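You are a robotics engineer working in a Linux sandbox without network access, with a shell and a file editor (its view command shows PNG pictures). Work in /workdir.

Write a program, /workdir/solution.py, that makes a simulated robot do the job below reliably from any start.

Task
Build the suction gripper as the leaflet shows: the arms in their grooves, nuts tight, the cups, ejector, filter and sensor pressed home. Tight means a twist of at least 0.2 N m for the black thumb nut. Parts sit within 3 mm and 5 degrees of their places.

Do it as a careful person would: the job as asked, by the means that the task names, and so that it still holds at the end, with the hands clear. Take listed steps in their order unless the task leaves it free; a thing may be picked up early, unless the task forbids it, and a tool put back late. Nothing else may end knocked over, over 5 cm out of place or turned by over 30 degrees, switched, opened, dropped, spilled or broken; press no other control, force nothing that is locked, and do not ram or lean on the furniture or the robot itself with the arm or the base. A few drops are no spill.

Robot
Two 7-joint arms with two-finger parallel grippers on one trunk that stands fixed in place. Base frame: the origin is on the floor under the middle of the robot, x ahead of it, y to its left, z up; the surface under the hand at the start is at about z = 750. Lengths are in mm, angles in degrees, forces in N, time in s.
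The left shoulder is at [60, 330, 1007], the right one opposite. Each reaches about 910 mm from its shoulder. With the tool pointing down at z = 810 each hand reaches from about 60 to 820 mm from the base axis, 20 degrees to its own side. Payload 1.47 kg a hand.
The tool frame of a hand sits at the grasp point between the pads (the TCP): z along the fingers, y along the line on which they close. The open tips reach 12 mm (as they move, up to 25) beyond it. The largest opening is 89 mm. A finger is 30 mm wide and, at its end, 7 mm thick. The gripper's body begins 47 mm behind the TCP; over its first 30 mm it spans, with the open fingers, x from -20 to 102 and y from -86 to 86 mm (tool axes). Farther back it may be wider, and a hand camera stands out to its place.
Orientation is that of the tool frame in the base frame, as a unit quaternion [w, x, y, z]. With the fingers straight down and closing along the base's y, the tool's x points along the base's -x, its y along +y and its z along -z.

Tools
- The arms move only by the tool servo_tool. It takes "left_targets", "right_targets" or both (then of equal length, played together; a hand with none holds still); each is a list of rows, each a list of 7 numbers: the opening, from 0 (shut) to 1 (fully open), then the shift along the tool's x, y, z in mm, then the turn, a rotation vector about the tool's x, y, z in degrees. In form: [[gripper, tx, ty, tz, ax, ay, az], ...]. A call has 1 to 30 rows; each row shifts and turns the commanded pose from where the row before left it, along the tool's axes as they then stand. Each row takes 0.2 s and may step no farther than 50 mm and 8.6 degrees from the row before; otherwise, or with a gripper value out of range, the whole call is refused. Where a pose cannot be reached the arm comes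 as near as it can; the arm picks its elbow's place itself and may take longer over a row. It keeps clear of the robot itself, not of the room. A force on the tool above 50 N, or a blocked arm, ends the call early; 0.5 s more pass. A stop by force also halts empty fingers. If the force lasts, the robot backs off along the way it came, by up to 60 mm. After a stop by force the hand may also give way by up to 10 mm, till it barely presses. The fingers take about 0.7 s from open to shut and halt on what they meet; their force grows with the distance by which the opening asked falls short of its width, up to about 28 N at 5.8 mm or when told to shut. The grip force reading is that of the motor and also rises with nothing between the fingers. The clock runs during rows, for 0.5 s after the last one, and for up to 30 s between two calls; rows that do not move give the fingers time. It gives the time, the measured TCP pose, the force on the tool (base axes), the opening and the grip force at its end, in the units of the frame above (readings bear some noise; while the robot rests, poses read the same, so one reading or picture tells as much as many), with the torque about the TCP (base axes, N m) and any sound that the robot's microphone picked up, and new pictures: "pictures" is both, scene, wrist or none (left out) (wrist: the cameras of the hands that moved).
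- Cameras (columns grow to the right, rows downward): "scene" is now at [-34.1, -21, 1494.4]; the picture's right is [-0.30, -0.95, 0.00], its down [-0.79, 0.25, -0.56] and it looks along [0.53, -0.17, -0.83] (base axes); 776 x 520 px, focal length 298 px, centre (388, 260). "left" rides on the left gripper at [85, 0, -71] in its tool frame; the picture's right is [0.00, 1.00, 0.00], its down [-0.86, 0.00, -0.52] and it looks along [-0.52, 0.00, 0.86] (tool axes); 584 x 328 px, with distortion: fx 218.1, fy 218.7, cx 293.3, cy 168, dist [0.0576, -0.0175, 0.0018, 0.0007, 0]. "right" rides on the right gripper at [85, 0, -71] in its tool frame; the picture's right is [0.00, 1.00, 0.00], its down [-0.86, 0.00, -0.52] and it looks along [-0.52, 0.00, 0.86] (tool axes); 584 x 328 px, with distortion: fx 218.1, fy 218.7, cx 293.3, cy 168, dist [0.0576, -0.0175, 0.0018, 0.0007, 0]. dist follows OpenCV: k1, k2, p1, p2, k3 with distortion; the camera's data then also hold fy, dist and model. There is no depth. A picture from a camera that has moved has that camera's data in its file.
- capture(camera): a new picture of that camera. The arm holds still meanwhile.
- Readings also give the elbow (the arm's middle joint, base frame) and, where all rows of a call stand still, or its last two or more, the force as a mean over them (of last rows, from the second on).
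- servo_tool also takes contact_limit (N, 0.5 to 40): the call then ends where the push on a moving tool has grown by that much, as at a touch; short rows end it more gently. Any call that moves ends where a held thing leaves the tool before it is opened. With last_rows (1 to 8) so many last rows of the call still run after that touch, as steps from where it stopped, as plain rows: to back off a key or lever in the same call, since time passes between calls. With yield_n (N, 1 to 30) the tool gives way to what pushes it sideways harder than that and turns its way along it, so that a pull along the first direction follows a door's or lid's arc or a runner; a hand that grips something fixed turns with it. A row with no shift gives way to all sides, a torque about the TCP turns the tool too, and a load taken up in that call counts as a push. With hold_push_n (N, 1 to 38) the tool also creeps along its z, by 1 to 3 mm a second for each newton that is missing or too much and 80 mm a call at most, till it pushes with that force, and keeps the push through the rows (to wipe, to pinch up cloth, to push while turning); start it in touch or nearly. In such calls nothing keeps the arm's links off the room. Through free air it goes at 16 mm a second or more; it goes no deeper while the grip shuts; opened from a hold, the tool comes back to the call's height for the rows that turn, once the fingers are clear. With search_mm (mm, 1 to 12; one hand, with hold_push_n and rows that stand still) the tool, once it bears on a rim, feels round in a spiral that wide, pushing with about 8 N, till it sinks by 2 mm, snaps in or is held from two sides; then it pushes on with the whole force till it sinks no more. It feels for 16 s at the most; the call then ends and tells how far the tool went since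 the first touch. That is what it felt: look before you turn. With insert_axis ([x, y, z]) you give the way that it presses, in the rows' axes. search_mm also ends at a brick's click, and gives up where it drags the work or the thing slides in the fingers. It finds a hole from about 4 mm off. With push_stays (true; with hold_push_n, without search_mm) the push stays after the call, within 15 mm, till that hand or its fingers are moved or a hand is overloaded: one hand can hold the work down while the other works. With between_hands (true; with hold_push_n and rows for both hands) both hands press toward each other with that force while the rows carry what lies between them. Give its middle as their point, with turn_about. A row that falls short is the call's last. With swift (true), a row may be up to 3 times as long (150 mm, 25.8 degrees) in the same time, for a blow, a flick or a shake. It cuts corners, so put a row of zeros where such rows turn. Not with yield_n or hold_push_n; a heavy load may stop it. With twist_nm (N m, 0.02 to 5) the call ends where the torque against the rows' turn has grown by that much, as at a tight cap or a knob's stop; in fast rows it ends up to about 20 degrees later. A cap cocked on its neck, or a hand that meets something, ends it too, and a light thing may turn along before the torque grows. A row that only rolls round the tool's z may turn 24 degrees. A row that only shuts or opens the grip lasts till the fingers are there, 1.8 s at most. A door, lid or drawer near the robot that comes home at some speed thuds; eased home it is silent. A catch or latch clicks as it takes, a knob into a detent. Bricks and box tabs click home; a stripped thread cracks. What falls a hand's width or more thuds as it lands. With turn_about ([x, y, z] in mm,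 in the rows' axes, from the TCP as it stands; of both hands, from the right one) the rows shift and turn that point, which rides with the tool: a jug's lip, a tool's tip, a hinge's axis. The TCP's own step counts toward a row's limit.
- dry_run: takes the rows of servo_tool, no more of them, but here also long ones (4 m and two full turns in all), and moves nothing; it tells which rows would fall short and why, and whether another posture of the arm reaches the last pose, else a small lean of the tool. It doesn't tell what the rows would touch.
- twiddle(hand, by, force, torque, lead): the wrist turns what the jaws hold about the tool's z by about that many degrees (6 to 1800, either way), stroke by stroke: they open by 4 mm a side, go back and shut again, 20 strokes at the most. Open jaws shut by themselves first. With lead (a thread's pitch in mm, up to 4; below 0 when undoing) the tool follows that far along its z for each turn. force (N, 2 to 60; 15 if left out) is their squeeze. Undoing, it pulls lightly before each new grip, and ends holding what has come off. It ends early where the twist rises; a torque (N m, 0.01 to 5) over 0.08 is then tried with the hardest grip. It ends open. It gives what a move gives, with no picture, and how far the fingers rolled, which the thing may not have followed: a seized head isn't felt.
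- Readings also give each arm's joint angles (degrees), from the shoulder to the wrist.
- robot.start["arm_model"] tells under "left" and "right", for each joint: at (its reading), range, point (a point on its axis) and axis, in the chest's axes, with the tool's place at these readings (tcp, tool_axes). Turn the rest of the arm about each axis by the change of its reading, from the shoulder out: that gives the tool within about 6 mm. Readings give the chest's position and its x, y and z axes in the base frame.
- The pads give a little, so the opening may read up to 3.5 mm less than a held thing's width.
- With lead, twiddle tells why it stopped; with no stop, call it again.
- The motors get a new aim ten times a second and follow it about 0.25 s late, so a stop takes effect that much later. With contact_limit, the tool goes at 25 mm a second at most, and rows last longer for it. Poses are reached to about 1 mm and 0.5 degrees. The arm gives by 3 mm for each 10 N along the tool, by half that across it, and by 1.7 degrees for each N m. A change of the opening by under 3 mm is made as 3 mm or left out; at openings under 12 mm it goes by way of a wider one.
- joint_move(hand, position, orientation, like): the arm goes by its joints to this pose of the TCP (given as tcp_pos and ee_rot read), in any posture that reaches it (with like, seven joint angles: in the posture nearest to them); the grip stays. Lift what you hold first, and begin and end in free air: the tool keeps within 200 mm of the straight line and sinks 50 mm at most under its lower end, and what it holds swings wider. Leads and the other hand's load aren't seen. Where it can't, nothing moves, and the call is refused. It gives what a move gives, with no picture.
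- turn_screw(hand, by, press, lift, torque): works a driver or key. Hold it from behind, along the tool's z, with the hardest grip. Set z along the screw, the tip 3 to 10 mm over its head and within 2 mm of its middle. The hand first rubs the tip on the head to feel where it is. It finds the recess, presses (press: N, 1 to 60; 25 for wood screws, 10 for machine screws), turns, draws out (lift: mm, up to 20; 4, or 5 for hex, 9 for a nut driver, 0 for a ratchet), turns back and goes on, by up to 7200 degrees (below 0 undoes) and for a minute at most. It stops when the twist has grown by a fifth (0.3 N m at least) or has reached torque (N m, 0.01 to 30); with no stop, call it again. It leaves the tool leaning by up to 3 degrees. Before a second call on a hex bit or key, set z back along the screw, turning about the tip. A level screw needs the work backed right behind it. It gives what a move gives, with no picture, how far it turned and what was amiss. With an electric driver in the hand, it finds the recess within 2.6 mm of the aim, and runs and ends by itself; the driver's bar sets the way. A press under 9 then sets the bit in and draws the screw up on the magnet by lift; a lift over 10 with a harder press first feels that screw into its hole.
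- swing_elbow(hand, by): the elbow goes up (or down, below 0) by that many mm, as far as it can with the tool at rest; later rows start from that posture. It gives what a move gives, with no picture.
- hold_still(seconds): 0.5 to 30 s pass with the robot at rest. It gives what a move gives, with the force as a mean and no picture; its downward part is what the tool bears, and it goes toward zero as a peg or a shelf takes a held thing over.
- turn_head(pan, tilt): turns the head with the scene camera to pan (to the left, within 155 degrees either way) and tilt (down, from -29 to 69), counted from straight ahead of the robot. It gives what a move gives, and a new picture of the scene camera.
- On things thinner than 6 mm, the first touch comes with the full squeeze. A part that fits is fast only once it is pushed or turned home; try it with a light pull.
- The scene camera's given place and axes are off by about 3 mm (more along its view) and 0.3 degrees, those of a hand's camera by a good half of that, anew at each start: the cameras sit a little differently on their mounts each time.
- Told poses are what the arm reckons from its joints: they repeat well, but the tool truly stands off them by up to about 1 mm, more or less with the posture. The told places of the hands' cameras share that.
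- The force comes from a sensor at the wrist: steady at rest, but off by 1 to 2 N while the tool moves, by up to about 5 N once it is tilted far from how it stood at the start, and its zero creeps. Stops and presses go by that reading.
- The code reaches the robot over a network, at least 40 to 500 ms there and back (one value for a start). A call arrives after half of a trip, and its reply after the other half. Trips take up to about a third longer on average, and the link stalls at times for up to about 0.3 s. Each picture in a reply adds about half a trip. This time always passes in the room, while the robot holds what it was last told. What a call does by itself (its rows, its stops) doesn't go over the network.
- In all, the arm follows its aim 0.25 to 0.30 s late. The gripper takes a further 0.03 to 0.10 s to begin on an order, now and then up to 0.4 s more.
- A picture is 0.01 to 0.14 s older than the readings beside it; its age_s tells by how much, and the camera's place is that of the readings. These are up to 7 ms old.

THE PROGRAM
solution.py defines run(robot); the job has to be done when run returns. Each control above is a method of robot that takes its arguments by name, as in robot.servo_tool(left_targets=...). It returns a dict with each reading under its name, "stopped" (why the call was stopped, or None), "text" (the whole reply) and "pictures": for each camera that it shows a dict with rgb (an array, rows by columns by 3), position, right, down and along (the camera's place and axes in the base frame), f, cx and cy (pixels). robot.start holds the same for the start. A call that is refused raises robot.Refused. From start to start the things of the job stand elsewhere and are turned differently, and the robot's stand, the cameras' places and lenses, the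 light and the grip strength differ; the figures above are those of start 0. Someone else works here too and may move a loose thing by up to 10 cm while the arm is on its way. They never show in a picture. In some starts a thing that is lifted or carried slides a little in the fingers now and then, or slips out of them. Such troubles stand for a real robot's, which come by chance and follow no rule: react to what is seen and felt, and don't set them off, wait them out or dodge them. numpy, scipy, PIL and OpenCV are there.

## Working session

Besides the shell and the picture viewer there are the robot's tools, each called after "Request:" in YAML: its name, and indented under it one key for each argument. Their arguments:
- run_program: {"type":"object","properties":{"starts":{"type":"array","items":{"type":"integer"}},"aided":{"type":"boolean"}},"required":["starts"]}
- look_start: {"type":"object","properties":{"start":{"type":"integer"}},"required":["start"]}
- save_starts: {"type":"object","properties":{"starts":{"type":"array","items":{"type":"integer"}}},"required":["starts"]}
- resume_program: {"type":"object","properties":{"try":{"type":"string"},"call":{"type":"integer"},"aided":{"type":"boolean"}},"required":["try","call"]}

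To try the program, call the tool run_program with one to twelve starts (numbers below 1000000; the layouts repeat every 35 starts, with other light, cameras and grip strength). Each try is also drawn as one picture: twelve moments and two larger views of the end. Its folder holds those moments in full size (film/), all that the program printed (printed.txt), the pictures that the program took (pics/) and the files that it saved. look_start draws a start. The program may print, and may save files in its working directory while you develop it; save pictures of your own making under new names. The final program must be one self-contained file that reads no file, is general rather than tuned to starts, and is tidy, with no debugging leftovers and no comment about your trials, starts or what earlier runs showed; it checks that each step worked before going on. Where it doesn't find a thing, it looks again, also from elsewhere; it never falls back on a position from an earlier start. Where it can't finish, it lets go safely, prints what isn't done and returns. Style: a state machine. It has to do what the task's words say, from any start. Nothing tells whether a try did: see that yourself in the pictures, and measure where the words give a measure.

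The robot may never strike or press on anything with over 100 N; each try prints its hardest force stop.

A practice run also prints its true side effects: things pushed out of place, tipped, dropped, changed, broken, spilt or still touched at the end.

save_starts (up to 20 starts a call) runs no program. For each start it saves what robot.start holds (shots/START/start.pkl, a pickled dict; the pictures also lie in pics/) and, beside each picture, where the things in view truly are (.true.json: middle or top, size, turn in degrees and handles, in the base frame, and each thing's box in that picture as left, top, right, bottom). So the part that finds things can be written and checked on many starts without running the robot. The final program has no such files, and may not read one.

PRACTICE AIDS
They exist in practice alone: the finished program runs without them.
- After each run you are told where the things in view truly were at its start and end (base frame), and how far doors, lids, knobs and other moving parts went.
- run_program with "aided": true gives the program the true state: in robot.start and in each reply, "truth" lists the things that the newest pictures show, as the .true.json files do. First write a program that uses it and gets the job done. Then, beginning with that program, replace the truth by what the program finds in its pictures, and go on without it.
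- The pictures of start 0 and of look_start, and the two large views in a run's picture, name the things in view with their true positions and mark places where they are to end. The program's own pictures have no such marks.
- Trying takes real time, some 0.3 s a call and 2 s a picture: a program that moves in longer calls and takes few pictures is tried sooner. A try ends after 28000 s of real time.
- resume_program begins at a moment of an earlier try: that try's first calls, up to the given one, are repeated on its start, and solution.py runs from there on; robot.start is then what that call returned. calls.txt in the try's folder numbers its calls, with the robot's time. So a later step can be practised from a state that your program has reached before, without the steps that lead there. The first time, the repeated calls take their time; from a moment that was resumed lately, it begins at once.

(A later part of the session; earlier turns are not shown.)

```bash
cd /workdir; grep -n "pick \|PRINT\|detect\|SEARCH\|place " runs/018_start24/log.txt | sed -e 's/  */ /g' | cut -c1-170 | head -70
```

```text
25: detect missing [] (24.5s)
27: pick long arm [654.7 76.1 788.2] -> left arm stages 1: left c16.2 lean 1 alpha 0 roll 1 open 42 at [679.7 76.1 797.2] (0.4s)
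34: pick long arm [654.6 76.1 788.1] -> left arm stages 1: left c13.3 lean 0 alpha 0 roll 0 open 42 at [679.6 76.1 797.1] (0.2s)
45: place left arm tilt 0 left c7.0 lean 0 alpha 0 roll -0 open 42 at [664.6 -7.9 856.4] (0.0s)
78:PRINT The left arm is in place. 
80: pick blue cup [738.8 -20. 773.3] -> far cup of the left arm stages 0: none (0.2s)
81: pick ejector [ 738.5 -269.3 766.7] -> ejector stages 3: right c37.4 lean 0 alpha 90 roll 0 open 40 at [ 730.3 -269.8 787.6] (6.6s)
88: pick ejector [ 738.6 -268.6 767.4] -> ejector stages 3: right c34.4 lean 0 alpha 90 roll 0 open 40 at [ 740.5 -268.5 787.4] (0.2s)
99: place None tilt 90 right c31.0 lean 6 alpha 90 roll -6 open 40 at [ 402. -248.3 780.3] (0.3s)
113: pick blue cup [738.8 -20. 773.3] -> far cup of the left arm stages 0: none (0.2s)
114: pick long arm [685.9 233.1 781.3] -> right arm stages 2: left c25.4 lean 16 alpha 15 roll -1 open 42 at [667. 236. 792.8] (2.5s)
121: pick long arm [685.4 233.2 781.3] -> right arm stages 2: left c22.4 lean 16 alpha 15 roll -1 open 42 at [666.5 236.3 792.8] (0.2s)
132: place None tilt 0 left c18.3 lean 16 alpha 16 roll -0 open 42 at [301.3 139.6 784.4] (0.2s)
145: pick blue cup [738.8 -20. 773.3] -> far cup of the left arm stages 0: none (0.2s)
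146: pick long arm [320. 140. 772.1] -> right arm stages 1: right c9.0 lean 0 alpha 0 roll 0 open 42 at [320. 140. 781.1] (0.3s)
154: pick long arm [318.6 139.8 771.2] -> right arm stages 1: right c6.0 lean 0 alpha 0 roll 0 open 42 at [318.6 139.8 780.2] (0.2s)
165: place right arm tilt 0 right c2.4 lean 1 alpha 1 roll -0 open 42 at [ 639.8 -232. 856.7] (0.0s)
208:PRINT The right arm is in place. 
210: pick blue cup [738.8 -20. 773.3] -> far cup of the left arm stages 0: none (0.2s)
211: pick short arm [740.3 130.3 783.4] -> middle arm stages 1: left c12.1 lean 9 alpha 15 roll 3 open 42 at [735.7 132. 798.1] (0.3s)
218: pick short arm [739.5 130.1 783.3] -> middle arm stages 1: left c9.1 lean 9 alpha 15 roll 1 open 42 at [734.6 131.3 798. ] (0.2s)
229: place middle arm tilt 0 left c4.0 lean 15 alpha 15 roll -0 open 42 at [ 633.3 -120.3 861.6] (0.0s)
267:PRINT The middle arm is in place. 
269: pick blue cup [738.8 -20. 773.3] -> far cup of the left arm stages 0: none (0.2s)
270: pick thumb nut [458.2 178.4 767.4] -> left nut stages 1: left c6.1 lean 1 alpha 0 roll 0 open 49 at [458. 178.5 789.8] (0.7s)
277: pick thumb nut [457.8 178. 768. ] -> left nut stages 1: left c4.2 lean 1 alpha 0 roll 1 open 49 at [457.4 178.1 790.4] (0.3s)
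288: place left nut tilt 0 left c1.5 lean 1 alpha 1 roll 0 open 49 at [639.3 -8.4 871.8] (0.0s)
349:PRINT The left nut is in place. 
351: pick blue cup [738.8 -20. 773.3] -> far cup of the left arm stages 0: none (0.2s)
352: pick thumb nut [332.6 -0.8 759.7] -> right nut stages 1: right c7.6 lean 0 alpha 0 roll 0 open 49 at [332.6 -0.8 782.2] (0.7s)
359: pick thumb nut [332.6 -1. 759.7] -> right nut stages 1: right c4.7 lean 0 alpha 0 roll -0 open 49 at [332.7 -1. 782.1] (0.3s)
370: place right nut tilt 0 right c1.8 lean 1 alpha 1 roll -0 open 49 at [ 639.2 -232.1 871.3] (0.0s)
440:PRINT The right nut is in place. 
442: pick blue cup [738.8 -20. 773.3] -> far cup of the left arm stages 0: none (0.2s)
443: pick thumb nut [ 463.7 -136.7 767.9] -> middle nut stages 1: right c6.1 lean 0 alpha 0 roll 0 open 49 at [ 463.6 -136.7 790.3] (0.6s)
450: pick thumb nut [ 463.7 -136.8 767.5] -> middle nut stages 1: right c3.9 lean 1 alpha 0 roll 0 open 49 at [ 463.4 -136.8 790. ] (0.3s)
461: place middle nut tilt 0 right c0.6 lean 1 alpha 1 roll 0 open 49 at [ 639.7 -119.6 870.8] (0.0s)
530:PRINT The middle nut is in place. 
532: pick blue cup [738.8 -20. 773.3] -> far cup of the left arm stages 0: none (0.2s)
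533: pick blue cup [738.8 -20. 773.3] -> far cup of the left arm stages 0: none (0.2s)
534: pick blue cup [ 802. -345.7 765.6] -> far cup of the left arm stages 1: right c7.7 lean 15 alpha 15 roll 0 open 52 at [ 797.1 -345.5 786.9] (0.6s)
541: pick blue cup [ 802.5 -345.4 765.6] -> far cup of the left arm stages 1: right c5.6 lean 15 alpha 15 roll 0 open 52 at [ 797.7 -344.7 786.9] (0.2s)
552: place far cup of the left arm tilt 0 right c3.8 lean 15 alpha 15 roll 0 open 52 at [711.8 -7.6 898.5] (0.0s)
601:PRINT The far cup of the left arm is in place. 
603: pick blue cup [738.8 -20. 773.3] -> near cup of the left arm stages 0: none (0.2s)
604: pick blue cup [ 595.8 -484.2 774.1] -> near cup of the left arm stages 1: right c8.8 lean 16 alpha 15 roll -0 open 52 at [ 598.5 -479.8 795.4] (0.8s)
611: pick blue cup [ 595.7 -484.2 773.8] -> near cup of the left arm stages 1: right c7.2 lean 16 alpha 15 roll -1 open 52 at [ 596.5 -483.2 798.3] (0.3s)
622: place near cup of the left arm tilt 0 right c4.8 lean 16 alpha 16 roll -1 open 52 at [561.6 -7.2 900.2] (0.0s)
671:PRINT The near cup of the left arm is in place. 
673: pick blue cup [738.8 -20. 773.3] -> far cup of the right arm stages 0: none (0.2s)
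674: pick blue cup [ 789.4 -489.1 765.6] -> far cup of the right arm stages 1: right c8.3 lean 15 alpha 15 roll -0 open 52 at [ 784.7 -487.9 787. ] (0.6s)
681: pick blue cup [ 789.5 -489.7 765.6] -> far cup of the right arm stages 1: right c5.9 lean 15 alpha 15 roll 0 open 52 at [ 784.7 -488.8 786.9] (0.2s)
692: place far cup of the right arm tilt 0 right c3.2 lean 15 alpha 15 roll 0 open 52 at [ 711.4 -231.8 899. ] (0.0s)
746:PRINT The far cup of the right arm is in place. 
748: pick blue cup [738.8 -20. 773.3] -> near cup of the right arm stages 0: none (0.2s)
749:PRINT There is no way to take the blue cup where it lies. 
750:SEARCH t=1094 real=2209 cpu=87 call=417
773: detect missing [] (1.2s)
775: pick blue cup [738.6 -20.4 773.6] -> near cup of the right arm stages 0: none (0.1s)
776:PRINT There is no way to take the blue cup where it lies. 
777:SEARCH t=1124 real=2263 cpu=91 call=438
799: detect missing [] (1.3s)
801: pick blue cup [739.2 -19.8 773.5] -> near cup of the right arm stages 0: none (0.2s)
802:PRINT There is no way to take the blue cup where it lies. 
803:SEARCH t=1162 real=2325 cpu=96 call=458
829: detect missing [] (1.3s)
831: pick blue cup [738.5 -19.6 773.5] -> near cup of the right arm stages 0: none (0.2s)
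832:PRINT There is no way to take the blue cup where it lies. 
833:SEARCH t=1197 real=2383 cpu=100 call=482
857: detect missing [] (1.3s)
```

```bash
cd /workdir && for r in runs/018_start*; do echo "$(basename $r): $(grep -n '^PRINT' $r/log.txt | grep -v 'in place' | sed -e 's/PRINT //; s/arm was stopped on its way: stopped (.* hand): the held thing left.*/SLIP/' | cut -c1-60 | head -14 | tr '\n' '|') $(tail -1 $r/log.txt)"; done
```

```text
018_start15: 1328:The gripper is built. | END t=1598 real=3317 cpu=134
018_start18: 69:the blue cup is not in the fingers. |1220:The gripper is built. | END t=1529 real=3075 cpu=116
018_start24: 749:There is no way to take the blue cup where it lies. |776:There is no way to take the blue cup where it lies. |802:There is no way to take the blue cup where it lies. |832:There is no way to take the blue cup where it lies. |860:There is no way to take the blue cup where it lies. |888:There is no way to take the blue cup where it lies. |915:There is no way to take the blue cup where it lies. |942:There is no way to take the blue cup where it lies. |968:There is no way to take the blue cup where it lies. |995:There is no way to take the blue cup where it lies. |1000:Not done: near cup of the right arm, far cup of the mid| END t=1441 real=2753 cpu=128
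018_start38: 128:the left hand was held back. |1245:The gripper is built. | END t=1557 real=3218 cpu=120
018_start39: 164:the long arm is not in the fingers. |221:The long arm is not where it was. |1322:The gripper is built. | END t=1603 real=3278 cpu=158
018_start40: 1100:the filter has turned in the fingers. |1128:the filter did not go in. |1322:The gripper is built. | END t=1881 real=3624 cpu=141
018_start44: 71:the left hand was held back. |105:the left SLIP|209:The long arm is not where it was. |597:the right hand was held back. |600:the right hand was held back. |603:the right hand was held back. |606:the right hand was held back. |631:The blue cup is not where it was. |927:the right hand was held back. |1133:the right SLIP|1196:the left hand was held back. |1487:The gripper is built. | END t=2093 real=3991 cpu=201
018_start49: 47:the left SLIP|93:the left SLIP|1109:the left SLIP|1216:the right hand was held back. |1250:the right SLIP|1405:The gripper is built. | END t=1900 real=3795 cpu=177
018_start51: 473:The blue cup is not where it was. |1251:The gripper is built. | END t=1681 real=3364 cpu=132
018_start70: 234:the right SLIP|396:the left SLIP|1279:the right SLIP|1509:The gripper is built. | END t=1869 real=3625 cpu=208
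018_start81: 288:the thumb nut has turned in the fingers. |1215:The gripper is built. | END t=1637 real=3384 cpu=112
018_start93: 1270:The gripper is built. | END t=1770 real=3460 cpu=136
```

```bash
cd /workdir; wc -l src/*.py solution.py; ls runs | tail -15
```

```text
   263 src/a_geom.py
   124 src/b_models.py
   204 src/c_hands.py
   317 src/d_vision.py
   544 src/e_world.py
   101 src/exlib.py
    42 src/exlib2.py
   446 src/f_plan.py
   552 src/g_job.py
    36 src/vis.py
    81 src/z_debug.py
    57 src/z_exp.py
  2550 solution.py
  5317 total
018_start18
018_start24
018_start38
018_start39
018_start40
018_start44
018_start49
018_start51
018_start70
018_start81
018_start93
mock_0
mock_22
mock_26
mock_32
```

```bash
cd /workdir; cat src/f_plan.py
```

```text
# ---------------------------------------------------------------- planning

TIP = 25.0          # how far the fingers reach beyond the TCP when they hold a part
HOVER = 55.0        # from how far off a grasp is looked at
STOPOVER = 10.0     # the cost of setting a part down for a new grip


def thinned(points, spacing):
    return points[np.unique(np.round(points / spacing), axis=0, return_index=True)[1]]


@functools.lru_cache(maxsize=None)
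def gripper_points(width):
    """Points on the fingertips, on the rest of the gripper, and on the wrist."""
    tips = jaws(width).skin(5.5)
    rest = np.r_[jaws(width).skin(12), PALM.skin(16)]
    wrist = grid((-100, -50, 0, 50, 100), (-30, 30), (-200, -250))
    return thinned(tips[tips[:, 2] > -15], 3), thinned(rest[rest[:, 2] < -8], 9), wrist


class Room:
    """What the gripper has to keep clear of: with a margin or, snugly, with hardly any and brushing the cloth."""

    def __init__(self, world, without, more=()):
        self.reliefs = {snug: [world.relief(without, snug).plus(more).widened(by) for by in margins]
                        for snug, margins in ((False, (4, 10, 30)), (True, (2, 6, 26)))}

    def gaps(self, tools, width, snug, least, target=()):
        """How far the gripper is above things at each pose; it isn't worked out in full under least.
        The target counts for the fingertips alone, without a margin round it."""
        reliefs = [self.reliefs[snug][0].plus(target), *self.reliefs[snug][1:]]
        gaps = np.full(len(tools), np.inf)
        for relief, points, spare in zip(reliefs, gripper_points(round(width)), (0, 3, 20)):
            todo = np.flatnonzero(gaps >= least)
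            for batch in np.array_split(todo, len(todo) // 400 + 1):
                gaps[batch] = np.minimum(gaps[batch], relief.gaps(tools[batch](points)).min(-1) - spare)
        return gaps


@dataclass
class Hold:
    """A way for a hand to hold a part at some pose."""
    cost: float
    side: str
    tool: Pose
    grip: Pose              # the tool in the part's frame
    joints: np.ndarray
    opening: float

    @property
    def hover(self):
        return self.tool.shifted(HOVER * way_out(self.tool))


def way_out(tool):
    """The steepest way along which a part slides out from between the pads."""
    return unit(across(Z, tool.rot[..., 1]))


@dataclass
class Grips:
    """Poses of the tool in a part's frame, with their costs."""
    kind: Kind
    tools: Pose
    costs: np.ndarray
    span: float = None      # what the jaws open round, if not the part's width

    def __post_init__(self):
        self.span = self.kind.width if self.span is None else self.span
        self.shut = self.kind.squashed or self.span

    def spun(self, pose):
        """The poses that look like this one, as the part is alike all round or from both ends."""
        spins = np.arange(0, 360, 180 if self.kind.is_arm else 15)
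        if not self.kind.is_arm and 50 < angle(pose.axis, Z) < 130:
            pose = tumbled(self.kind, guess_of(self.kind, pose))
            spins = grid((0, 180), (0, -6, 6, -13, 13, -22, 22, -32, 32)).sum(1)
        return pose @ Pose(spin(2, spins))

    def holds(self, room, pose, least, sides=tuple(SHOULDER), bias=None):
        """For each side, the best hold with each grip on a part at this pose, as one Hold of arrays.
        least is the gap that the fingers should keep over things."""
        tools = Pose.stack([self.spun(pose)[:, None] @ self.tools])
        lean, roll = angle(tools.axis, -Z), abs(90 - angle(tools.rot[..., 1], Z))
        costs = np.where((lean < 61.5) & (roll < 36), (lean / 40) ** 2 + (roll / 15) ** 2, np.inf)
        costs += np.resize(self.costs, len(tools))
        todo = np.flatnonzero(np.isfinite(costs))
        _, samples, groups = np.unique(np.round(np.c_[tools.rot[todo].reshape(-1, 9) * 20, tools.pos[todo] / 50]),
                                       axis=0, return_index=True, return_inverse=True)
        reach = {side: np.full(len(tools), np.inf) for side in sides}
        for side in sides:
            nearer = tools[todo[samples]].shifted(5 * unit(SHOULDER[side] - pose.pos))
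            reach[side][todo] = best_posture(side, nearer, HOVER)[1][groups.ravel()]
        todo = np.flatnonzero(np.isfinite(np.min(list(reach.values()), 0)))
        openings = np.zeros(len(tools))
        tight, openings[todo] = self._tightness(room, pose, tools[todo], least)
        costs[todo] += tight
        found, count = {}, len(self.tools)
        for side in sides:
            own = np.where(np.isfinite(reach[side]), costs, np.inf) + (bias(side, tools) if bias else 0)
            best = (own + reach[side]).reshape(-1, count).argmin(0) * count + np.arange(count)
            joints, total, todo = np.zeros((count, 7)), own[best], np.isfinite(own[best])
            joints[todo], awkward = best_posture(side, tools[best[todo]], HOVER)
            total[todo] += awkward
            found[side] = Hold(total, side, tools[best], self.tools, joints, openings[best])
        return found

    def _tightness(self, room, pose, tools, least):
        """The cost of how near to things the gripper comes at each pose, and the opening to come with."""
        costs, openings = np.full(len(tools), np.inf), np.zeros(len(tools))
        target, out, floor = [(self.kind.solid, pose)], way_out(tools), least - 1.7
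        shut = room.gaps(tools, self.shut, True, floor)
        for more, snug, dearer in (22, False, 0), (11, False, 2.5), (7, True, 7):
            opening = self.span and self.span + more
            todo = np.flatnonzero((shut >= floor) & (costs > dearer))
            gaps = np.minimum(shut[todo], room.gaps(tools[todo], opening, snug, floor, target))
            for off in 15, 45:
                swept = (out[todo, 2] < 0.99) & (gaps >= floor)
                on_way = tools[todo[swept]].shifted(off * out[todo[swept]])
                gaps[swept] = np.minimum(gaps[swept], room.gaps(on_way, opening, snug, floor, target))
            cost = dearer + 0.4 * np.maximum(least + 2.5 - gaps, 0) + 2.5 * np.maximum(least - gaps, 0)
            better = (gaps >= floor) & (cost < costs[todo])
            costs[todo[better]], openings[todo[better]] = cost[better], opening
        return costs, openings


def best_hold(holds, extra=None):
    """The cheapest of the holds, counting extra for each side and grip; None if there is none."""
    totals = {side: hold.cost + (extra[side] if extra else 0) for side, hold in holds.items()}
    side = min(totals, key=lambda side: totals[side].min())
    hold, i = holds[side], totals[side].argmin()
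    if np.isfinite(totals[side][i]):
        return Hold(totals[side][i], side, hold.tool[i], hold.grip[i], hold.joints[i], hold.opening[i])


def pinch(kind, tool):
    """Shuts the pads on a part from a pose in its frame: gives the centred pose and what it costs to carry
    the part so, or None if the pads would have no sure hold."""
    skin = kind.solid.skin(1.5)
    points = tool.inverse()(skin)
    x, y, z = points.T
    inset = np.min([15 - abs(x), TIP - z, z - TIP + 36, FULL_OPENING / 2 - abs(y)], 0)
    crest = (skin[:, 2] <= 14) | (abs(skin[:, 1]) < 0.1) if kind.is_arm else abs(skin[:, 0]) < 0.1
    patches, reaches, depth = [], [], np.inf
    for side in y, -y:
        reaches.append(min(side[inset > -3.5].max(initial=-99), kind.squashed / 2 or 99))
        touching = crest & (inset > 2) & (side > reaches[-1] - (0.4 if kind.is_arm else 1))
        patches.append(points[touching][:, ::2])
        depth = min(depth, inset[touching].max(initial=0))
    if not depth or sum(reaches) > kind.width + 8 or ((z < -40) & (abs(y) < 60) & (x > -45) & (x < 115)).any():
        return None
    centres = np.array([patch.mean(0) for patch in patches])
    skew = norm(centres[0] - centres[1]) / sum(reaches)
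    if not 0 <= skew < 0.5:
        return None
    centre, shift = centres.mean(0), (reaches[0] - reaches[1]) / 2
    extent = min(3.5 * norm(patch.std(0)) for patch in patches)
    lever = norm(tool.inverse()(kind.solid.middle) - vec(centre[0], shift, centre[1]))
    cost = 10 / (2 + extent) + 8 / depth + (lever / 30) ** 2 + (centre[0] / 10) ** 2 + 6 * skew
    return tool @ Pose(pos=shift * Y), cost


def squeezed(kind, pose, width):
    """A part's pose in the tool's frame once the pads have shut to this width: an arm's bar rolls toward lying flat."""
    if not kind.is_arm or abs(pose.rot[1, 0]) > 0.5:
        return pose
    askew = 45 - (np.degrees(np.arctan2(pose.rot[1, 2], pose.rot[1, 1])) + 45) % 90
    rolled = pose @ Pose(pos=7 * Z) @ Pose(spin(0, -askew * np.linspace(0, 1, 20))) @ Pose(pos=-7 * Z)
    return rolled[abs(np.ptp(rolled(kind.solid.corners[0])[..., 1], axis=-1) - width).argmin()]


def aimed(rots, anchor, places):
    """Tool poses with each rotation that bring the anchor to each of the places (x, depth) on the pads."""
    spots = np.c_[places[:, 0], np.zeros(len(places)), TIP - places[:, 1]]
    return Pose.stack([Pose(rots, anchor)[:, None] @ Pose(pos=-spots)])


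@functools.lru_cache(maxsize=None)
def carrying_grips(kind):
    height = kind.tips + 6
    if kind.is_arm:
        lean, roll = grid(np.arange(-45, 46, 15), np.arange(-105, 106, 15)).T
        tools = [aimed(spin(0, roll) @ spin(1, 180 + lean), vec(x, 0, height), grid([0], np.arange(0, 16, 3)))
                 for x in (0, -25, 25, -50, 50)]
        yaw, lean = grid((-90, 90), np.arange(-105, 106, 15)).T
        tools.append(aimed(spin(2, yaw) @ spin(1, 180 + lean), vec(kind.reach, 0, 29),
                           grid(np.arange(-12, 13, 4), np.arange(-3, 16, 2))))
    else:
        places = grid(np.arange(-15, 16, 5), np.arange(-12, 22, 3))
        places[:, 1] += places[:, 0] / 5 % 3
        tools = [aimed(spin(1, 180 + np.arange(-165, 181, 15)), height * Z, places)]
    tools, costs = zip(*filter(None, (pinch(kind, tool) for tool in Pose.stack(tools))))
    return Grips(kind, Pose.stack(tools), np.array(costs))


def endwise_grips(kind):
    """Grips on both ends of a part that lies."""
    leans, places = np.arange(-60, 61, 15), grid(np.arange(-10, 11, 5), (4, 6, 9))
    rots = np.concatenate([spin(2, leans) @ np.array([sign * Y, sign * Z, X]).T for sign in (1, -1)])
    costs = np.tile((places[:, 0] / 6) ** 2 + 12 / places[:, 1], len(rots))
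    return Grips(kind, aimed(rots, kind.solid.middle, places), costs, span=kind.solid.high[2])


def turning_grips():
    """Grips with the tool's axis on a nut's."""
    leans = vec(0, -1.5, 1.5, -3, 3, -5, 5)
    return Grips(NUT, aimed(spin(1, 180 + leans), 13 * Z, grid([0], [8])), leans ** 2)


def seating_grips(kind):
    """Grips on a cup that stands on its nipple."""
    leans = np.arange(-18, 19, 3)
    return Grips(kind, aimed(spin(1, 180 + leans), kind.solid.high[2] * Z, grid([0], [kind.solid.high[2] - kind.tips])),
                 (leans / 6) ** 2)


def pressing_grips(kind):
    """Poses of the shut fingertips a little above a fitting."""
    leans = np.arange(-24, 25, 6)
    return Grips(kind, aimed(spin(1, 180 + leans), kind.solid.high[2] * Z, grid([0], [-9])), (leans / 8) ** 2, span=0)


def mounting_cost(kind, grips):
    """How ill the grips suit putting a part into its slot."""
    tips = grips(TIP * Z)[..., 2]
    off = grips.inverse()((kind.tips + 6) * Z)
    return ((angle(grips.axis, -Z) / kind.lean) ** 2 + ((90 - angle(grips.rot[..., 1], Z)) / 6) ** 2
            + ((tips - kind.tips) / 6) ** 2 + (off[..., 0] / 12) ** 2 + (off[..., 1] / 6) ** 2)


@dataclass(eq=False)
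class Stop:
    """A place to let a part go: a slot, or a free spot where it then comes to rest."""
    pose: Pose
    rest: Pose
    slot: Slot = None
    cost: float = 0.0       # of all that remains to be done from there


class Route:
    """The cheapest way to get a part into a slot, with stops for new grips where they pay; or, if it has to wait,
    to put it aside for that. Further stops are only weighed while the way is dear without them."""

    def __init__(self, world, part, slot, bias):
        self.world, self.part, self.bias = world, part, bias
        self.waits = part.kind is not slot.kind
        self.slot = next(other for other in world.slots if other.kind is part.kind and not other.part)
        self.grips = carrying_grips(part.kind)
        self.room = Room(world, [part])
        self.stops, self.stages, self.leads_on = [], 0, True
        # For each side and grip, the cost from this grasp on, and from a later one on.
        self.onward, self.later = ({side: np.full(len(self.grips.tools), np.inf) for side in SHOULDER} for _ in range(2))

    def free_spot(self):
        """A place on the bare table before the board with room round it."""
        relief, table = self.world.relief([self.part]), self.world.board.pos[2] - BOARD_THICKNESS
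        spots = grid(np.arange(320, 471, 10), np.arange(-350, 351, 10), [table])
        size = norm(self.part.kind.solid.high - self.part.kind.solid.low) / 2
        worth = -0.1 * norm(spots - vec(420, -300 if self.waits else 0, table))
        for over, margin, weight in (1, 15, 4), (BOARD_THICKNESS + 1, 70, 1):
            room = cv2.distanceTransform((relief.heights < table + over).view(np.uint8), cv2.DIST_L2, 5) * Relief.CELL
            worth += weight * np.minimum(room.ravel()[relief.cells(spots)], size + margin)
        return spots[worth.argmax()]

    def rests(self, upright):
        """Yields, for each way to leave the part standing or lying, the stops that end in it."""
        kind, world, spot = self.part.kind, self.world, self.free_spot()

        def resting(yaw, tilt, drop=0):
            pose = tumbled(kind, np.r_[spot, yaw, (0, tilt) if kind.is_arm else (tilt, 0)])
            return pose.shifted((spot[2] + drop - pose(kind.solid.skin(1.5))[:, 2].min()) * Z)

        if upright and kind in FITTINGS:
            taken = [other.pose.pos for other in world.parts]
            for socket in world.sockets:
                if norm(taken - world.seat(socket).pos).min() > 25:
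                    yield [Stop(world.seat(socket), world.seat(socket), socket)]
        elif upright:
            for yaw in (0, 90) if kind.is_arm else (0,):
                yield [Stop(resting(yaw, tilt, abs(tilt) / 8), resting(yaw, 0), cost=(tilt / 15) ** 2)
                       for tilt in ((0, -12, 12, -24, 24) if kind.is_arm else (0,))]
        else:
            tilt = max(rest for rest in kind.rests if rest < 180)
            for yaw in range(0, 360, 45) if kind.is_arm else range(30, 360, 60):
                yield [Stop(resting(yaw, tilt + more), resting(yaw, tilt), cost=abs(more) / 6)
                       for more in ((0, -15) if kind.is_arm else (0, 12))]

    def deepen(self):
        """Weighs the next stops: the slot itself, then standing rests, then lying ones."""
        self.stages += 1
        seat = self.world.seat(self.slot)
        stops = [Stop(seat, seat, self.slot)] if self.stages == 1 else []
        for group in self.rests(self.stages == 2) if self.stages > 1 else ():
            again = best_hold(self.grips.holds(self.room, group[0].rest, 2.2), self.later)
            for stop in group if again else ():
                stop.cost += STOPOVER + again.cost
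                stops.append(stop)
        allowed = self.stages > 1 or not self.waits
        for stop in stops:
            for side, hold in self.placings(stop, self.grips.tools, 1).items():
                self.later[side] = np.minimum(self.later[side], hold.cost)
                if allowed:
                    self.onward[side] = np.minimum(self.onward[side], hold.cost)
        self.stops += stops * allowed

    def placings(self, stop, tools, least, sides=tuple(SHOULDER)):
        kind = self.part.kind
        costs = stop.cost + (mounting_cost(kind, tools) if stop.slot else np.zeros(len(tools)))
        return Grips(kind, tools, costs).holds(self.room, stop.pose, least, sides, self.bias)

    def enough(self, hold):
        return self.stages == 3 or hold and hold.cost < 6 + (STOPOVER + 5) * self.stages

    def pick(self):
        """The best hold on the part as it lies. Failing that, one that only serves to lay it elsewhere, or None."""
        kind, room = self.part.kind, Room(self.world, [self.part])
        holds = self.grips.holds(room, self.part.pose, 2.2, bias=self.bias)
        while best_hold(holds) and not self.enough(best_hold(holds, self.onward)):
            self.deepen()
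        hold = best_hold(holds, self.onward)
        self.leads_on = bool(hold)
        hold = hold or best_hold(holds)
        if not hold and not kind.is_arm:
            hold = best_hold(endwise_grips(kind).holds(room, self.part.pose, 2.2, bias=self.bias))
        return hold

    def place(self, side, grip):
        """The best stop for the part as a hand now holds it, and the hold there; None if there is none."""
        options = []
        while True:
            options += [(stop, best_hold(self.placings(stop, grip[None], 0, [side])))
                        for stop in self.stops[len(options):]]
            best = min((option for option in options if option[1]), key=lambda option: option[1].cost, default=None)
            if self.enough(best and best[1]):
                return best
            self.deepen()


def will_be_shadowed(world, part):
    """Whether the part will be hard to get at once those before it are mounted."""
    last = max(number for number, slot in enumerate(world.slots) if slot.kind is part.kind)
    ghosts = [(slot.kind.solid, world.seat(slot)) for slot in world.slots[:last] if not slot.part]
    if min((norm(across(pose(solid.skin(5)) - part.middle, Z)).min() for solid, pose in ghosts), default=999) > 110:
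        return False
    now, later = (best_hold(carrying_grips(part.kind).holds(Room(world, world.loose(), things), part.pose, 2.2))
                  for things in ([], ghosts))
    return not later or bool(now) and later.cost > now.cost + 5


def lies_on(upper, lower):
    def overhang(one, other):
        points = one.pose(one.kind.solid.skin(3))
        gaps = Relief.level(0).plus([other.thing]).gaps(points)
        return ((gaps > -1) & (gaps < 60)).sum()

    return norm(upper.middle - lower.middle) < 180 and overhang(upper, lower) > max(10, overhang(lower, upper))


def errands(world, slot):
    """Yields the parts that may be taken next toward filling a slot, the most fitting first: those that are to be
    saved from being built over, those that lie on a wanted one, the wanted ones, and their neighbours."""
    loose = sorted(world.loose(), key=lambda part: -part.middle[1])
    for part in loose:
        part.stays_free = part.stays_free or not will_be_shadowed(world, part)
        if not part.stays_free:
            yield part
    wanted = [part for part in loose if part.kind is slot.kind]
    for part in wanted:
        yield from (other for other in loose if other is not part and lies_on(other, part))
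        yield part
    for part in wanted:
        distances = {other: norm(other.pose(other.kind.solid.skin(5)) - part.middle).min() for other in loose}
        yield from (other for other in sorted(loose, key=distances.get) if other not in wanted and distances[other] < 90)


class Pilot:
    """Takes the hands through free air; the idle one waits at its side."""
    LIFTS = grid((0, 60), (0,), (35, 70, 130, 200))

    def __init__(self, world, hands):
        self.world, self.hands = world, hands

    @staticmethod
    def outward(hand):
        return vec(1, 1 if hand.side == 'left' else -1, 1)

    def park(self, hand):
        pose = Pose(spin(2, 180 + 40 * self.outward(hand)[1]) @ DOWN, vec(300, 560, 1080) * self.outward(hand))
        if norm(hand.pose.pos - pose.pos) > 20:
            self.fly(hand, pose, best_posture(hand.side, pose[None])[0][0])

    def travel(self, hand, goal, like, load=None):
        for other in self.hands.values():
            if other is not hand:
                self.park(other)
        self.fly(hand, goal, like, load)

    def lifted(self, hand, pose, like):
        """Postures with the tool above a pose, some of them drawn toward the shoulder."""
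        back = unit(across(SHOULDER[hand.side] - pose.pos, Z))
        return list(postures_near(hand.side, pose.shifted(self.LIFTS[:, :1] * back + self.LIFTS[:, 2:] * Z), like))

    def fly(self, hand, goal, like, load=None):
        """Goes to goal by the cheapest of some ways over postures above its two ends and one high up."""
        end = postures_near(hand.side, goal[None], like)
        if not len(end):
            raise NoWay(f'the {hand.side} hand can not reach its aim')
        home = Pose(spin(2, 180) @ DOWN, vec(400, 220, 1100) * self.outward(hand))
        layers = [[hand.joints], self.lifted(hand, hand.pose, hand.joints), list(best_posture(hand.side, home[None])[0]),
                  self.lifted(hand, goal, end[0]), list(end)]
        relief = self.world.relief([load])
        reliefs = relief.widened(4), relief.widened(24)
        points = thinned(np.vstack(gripper_points(round(hand.width))), 10)
        if load:
            points = np.r_[points, thinned((hand.pose.inverse() @ load.pose)(load.kind.solid.skin(5)), 7)]
        ways = [(0.0, layers[0])]
        for layer in layers[1:]:
            ways += [min(((cost + self.leg_cost(hand, way[-1], joints, points, reliefs, bool(load)), way + [joints])
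                          for cost, way in ways), key=lambda pair: pair[0]) for joints in layer]
        cost, way = ways[-1]
        if not np.isfinite(cost):
            raise NoWay(f'the {hand.side} hand has no free way to its aim')
        for start, end in itertools.pairwise(way):
            for joints in np.linspace(start, end, 6 if self.strays(hand, start, end) else 2)[1:]:
                hand.swing(joints)

    @staticmethod
    def strays(hand, start, end):
        """Whether the tool would swing too wide or too low for a single move by the joints."""
        path = forward(hand.side, np.linspace(start, end, 20))[0].pos
        line = path[-1] - path[0]
        along = np.clip(dot(path - path[0], line) / max(dot(line, line), 1), 0, 1)
        return norm(path - path[0] - along[:, None] * line).max() > 180 or path[:, 2].min() < path[(0, -1), 2].min() - 42

    def leg_cost(self, hand, start, end, points, reliefs, loaded):
        """The cost of a move by the joints: inf if it would touch things. A load is best carried low."""
        change = abs(end - start).max()
        tools = forward(hand.side, np.linspace(start, end, int(min(change, 60)) + 4))[0]
        points, risen = tools(points), np.maximum(np.diff(tools.pos[:, 2]), 0).sum()
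        close, wide = (relief.gaps(points).min(-1) for relief in reliefs)
        if close.min() < min(10, close[0] - 1, close[-1] - 1):
            return np.inf
        steps = norm(np.diff(points[:, ::20], axis=0)).max(-1)
        crowded = np.clip(1 - wide[1:] / 30, 0, 1) @ steps
        return 1 + 20 * self.strays(hand, start, end) + change / 60 + crowded / 20 + loaded * risen / 30
```

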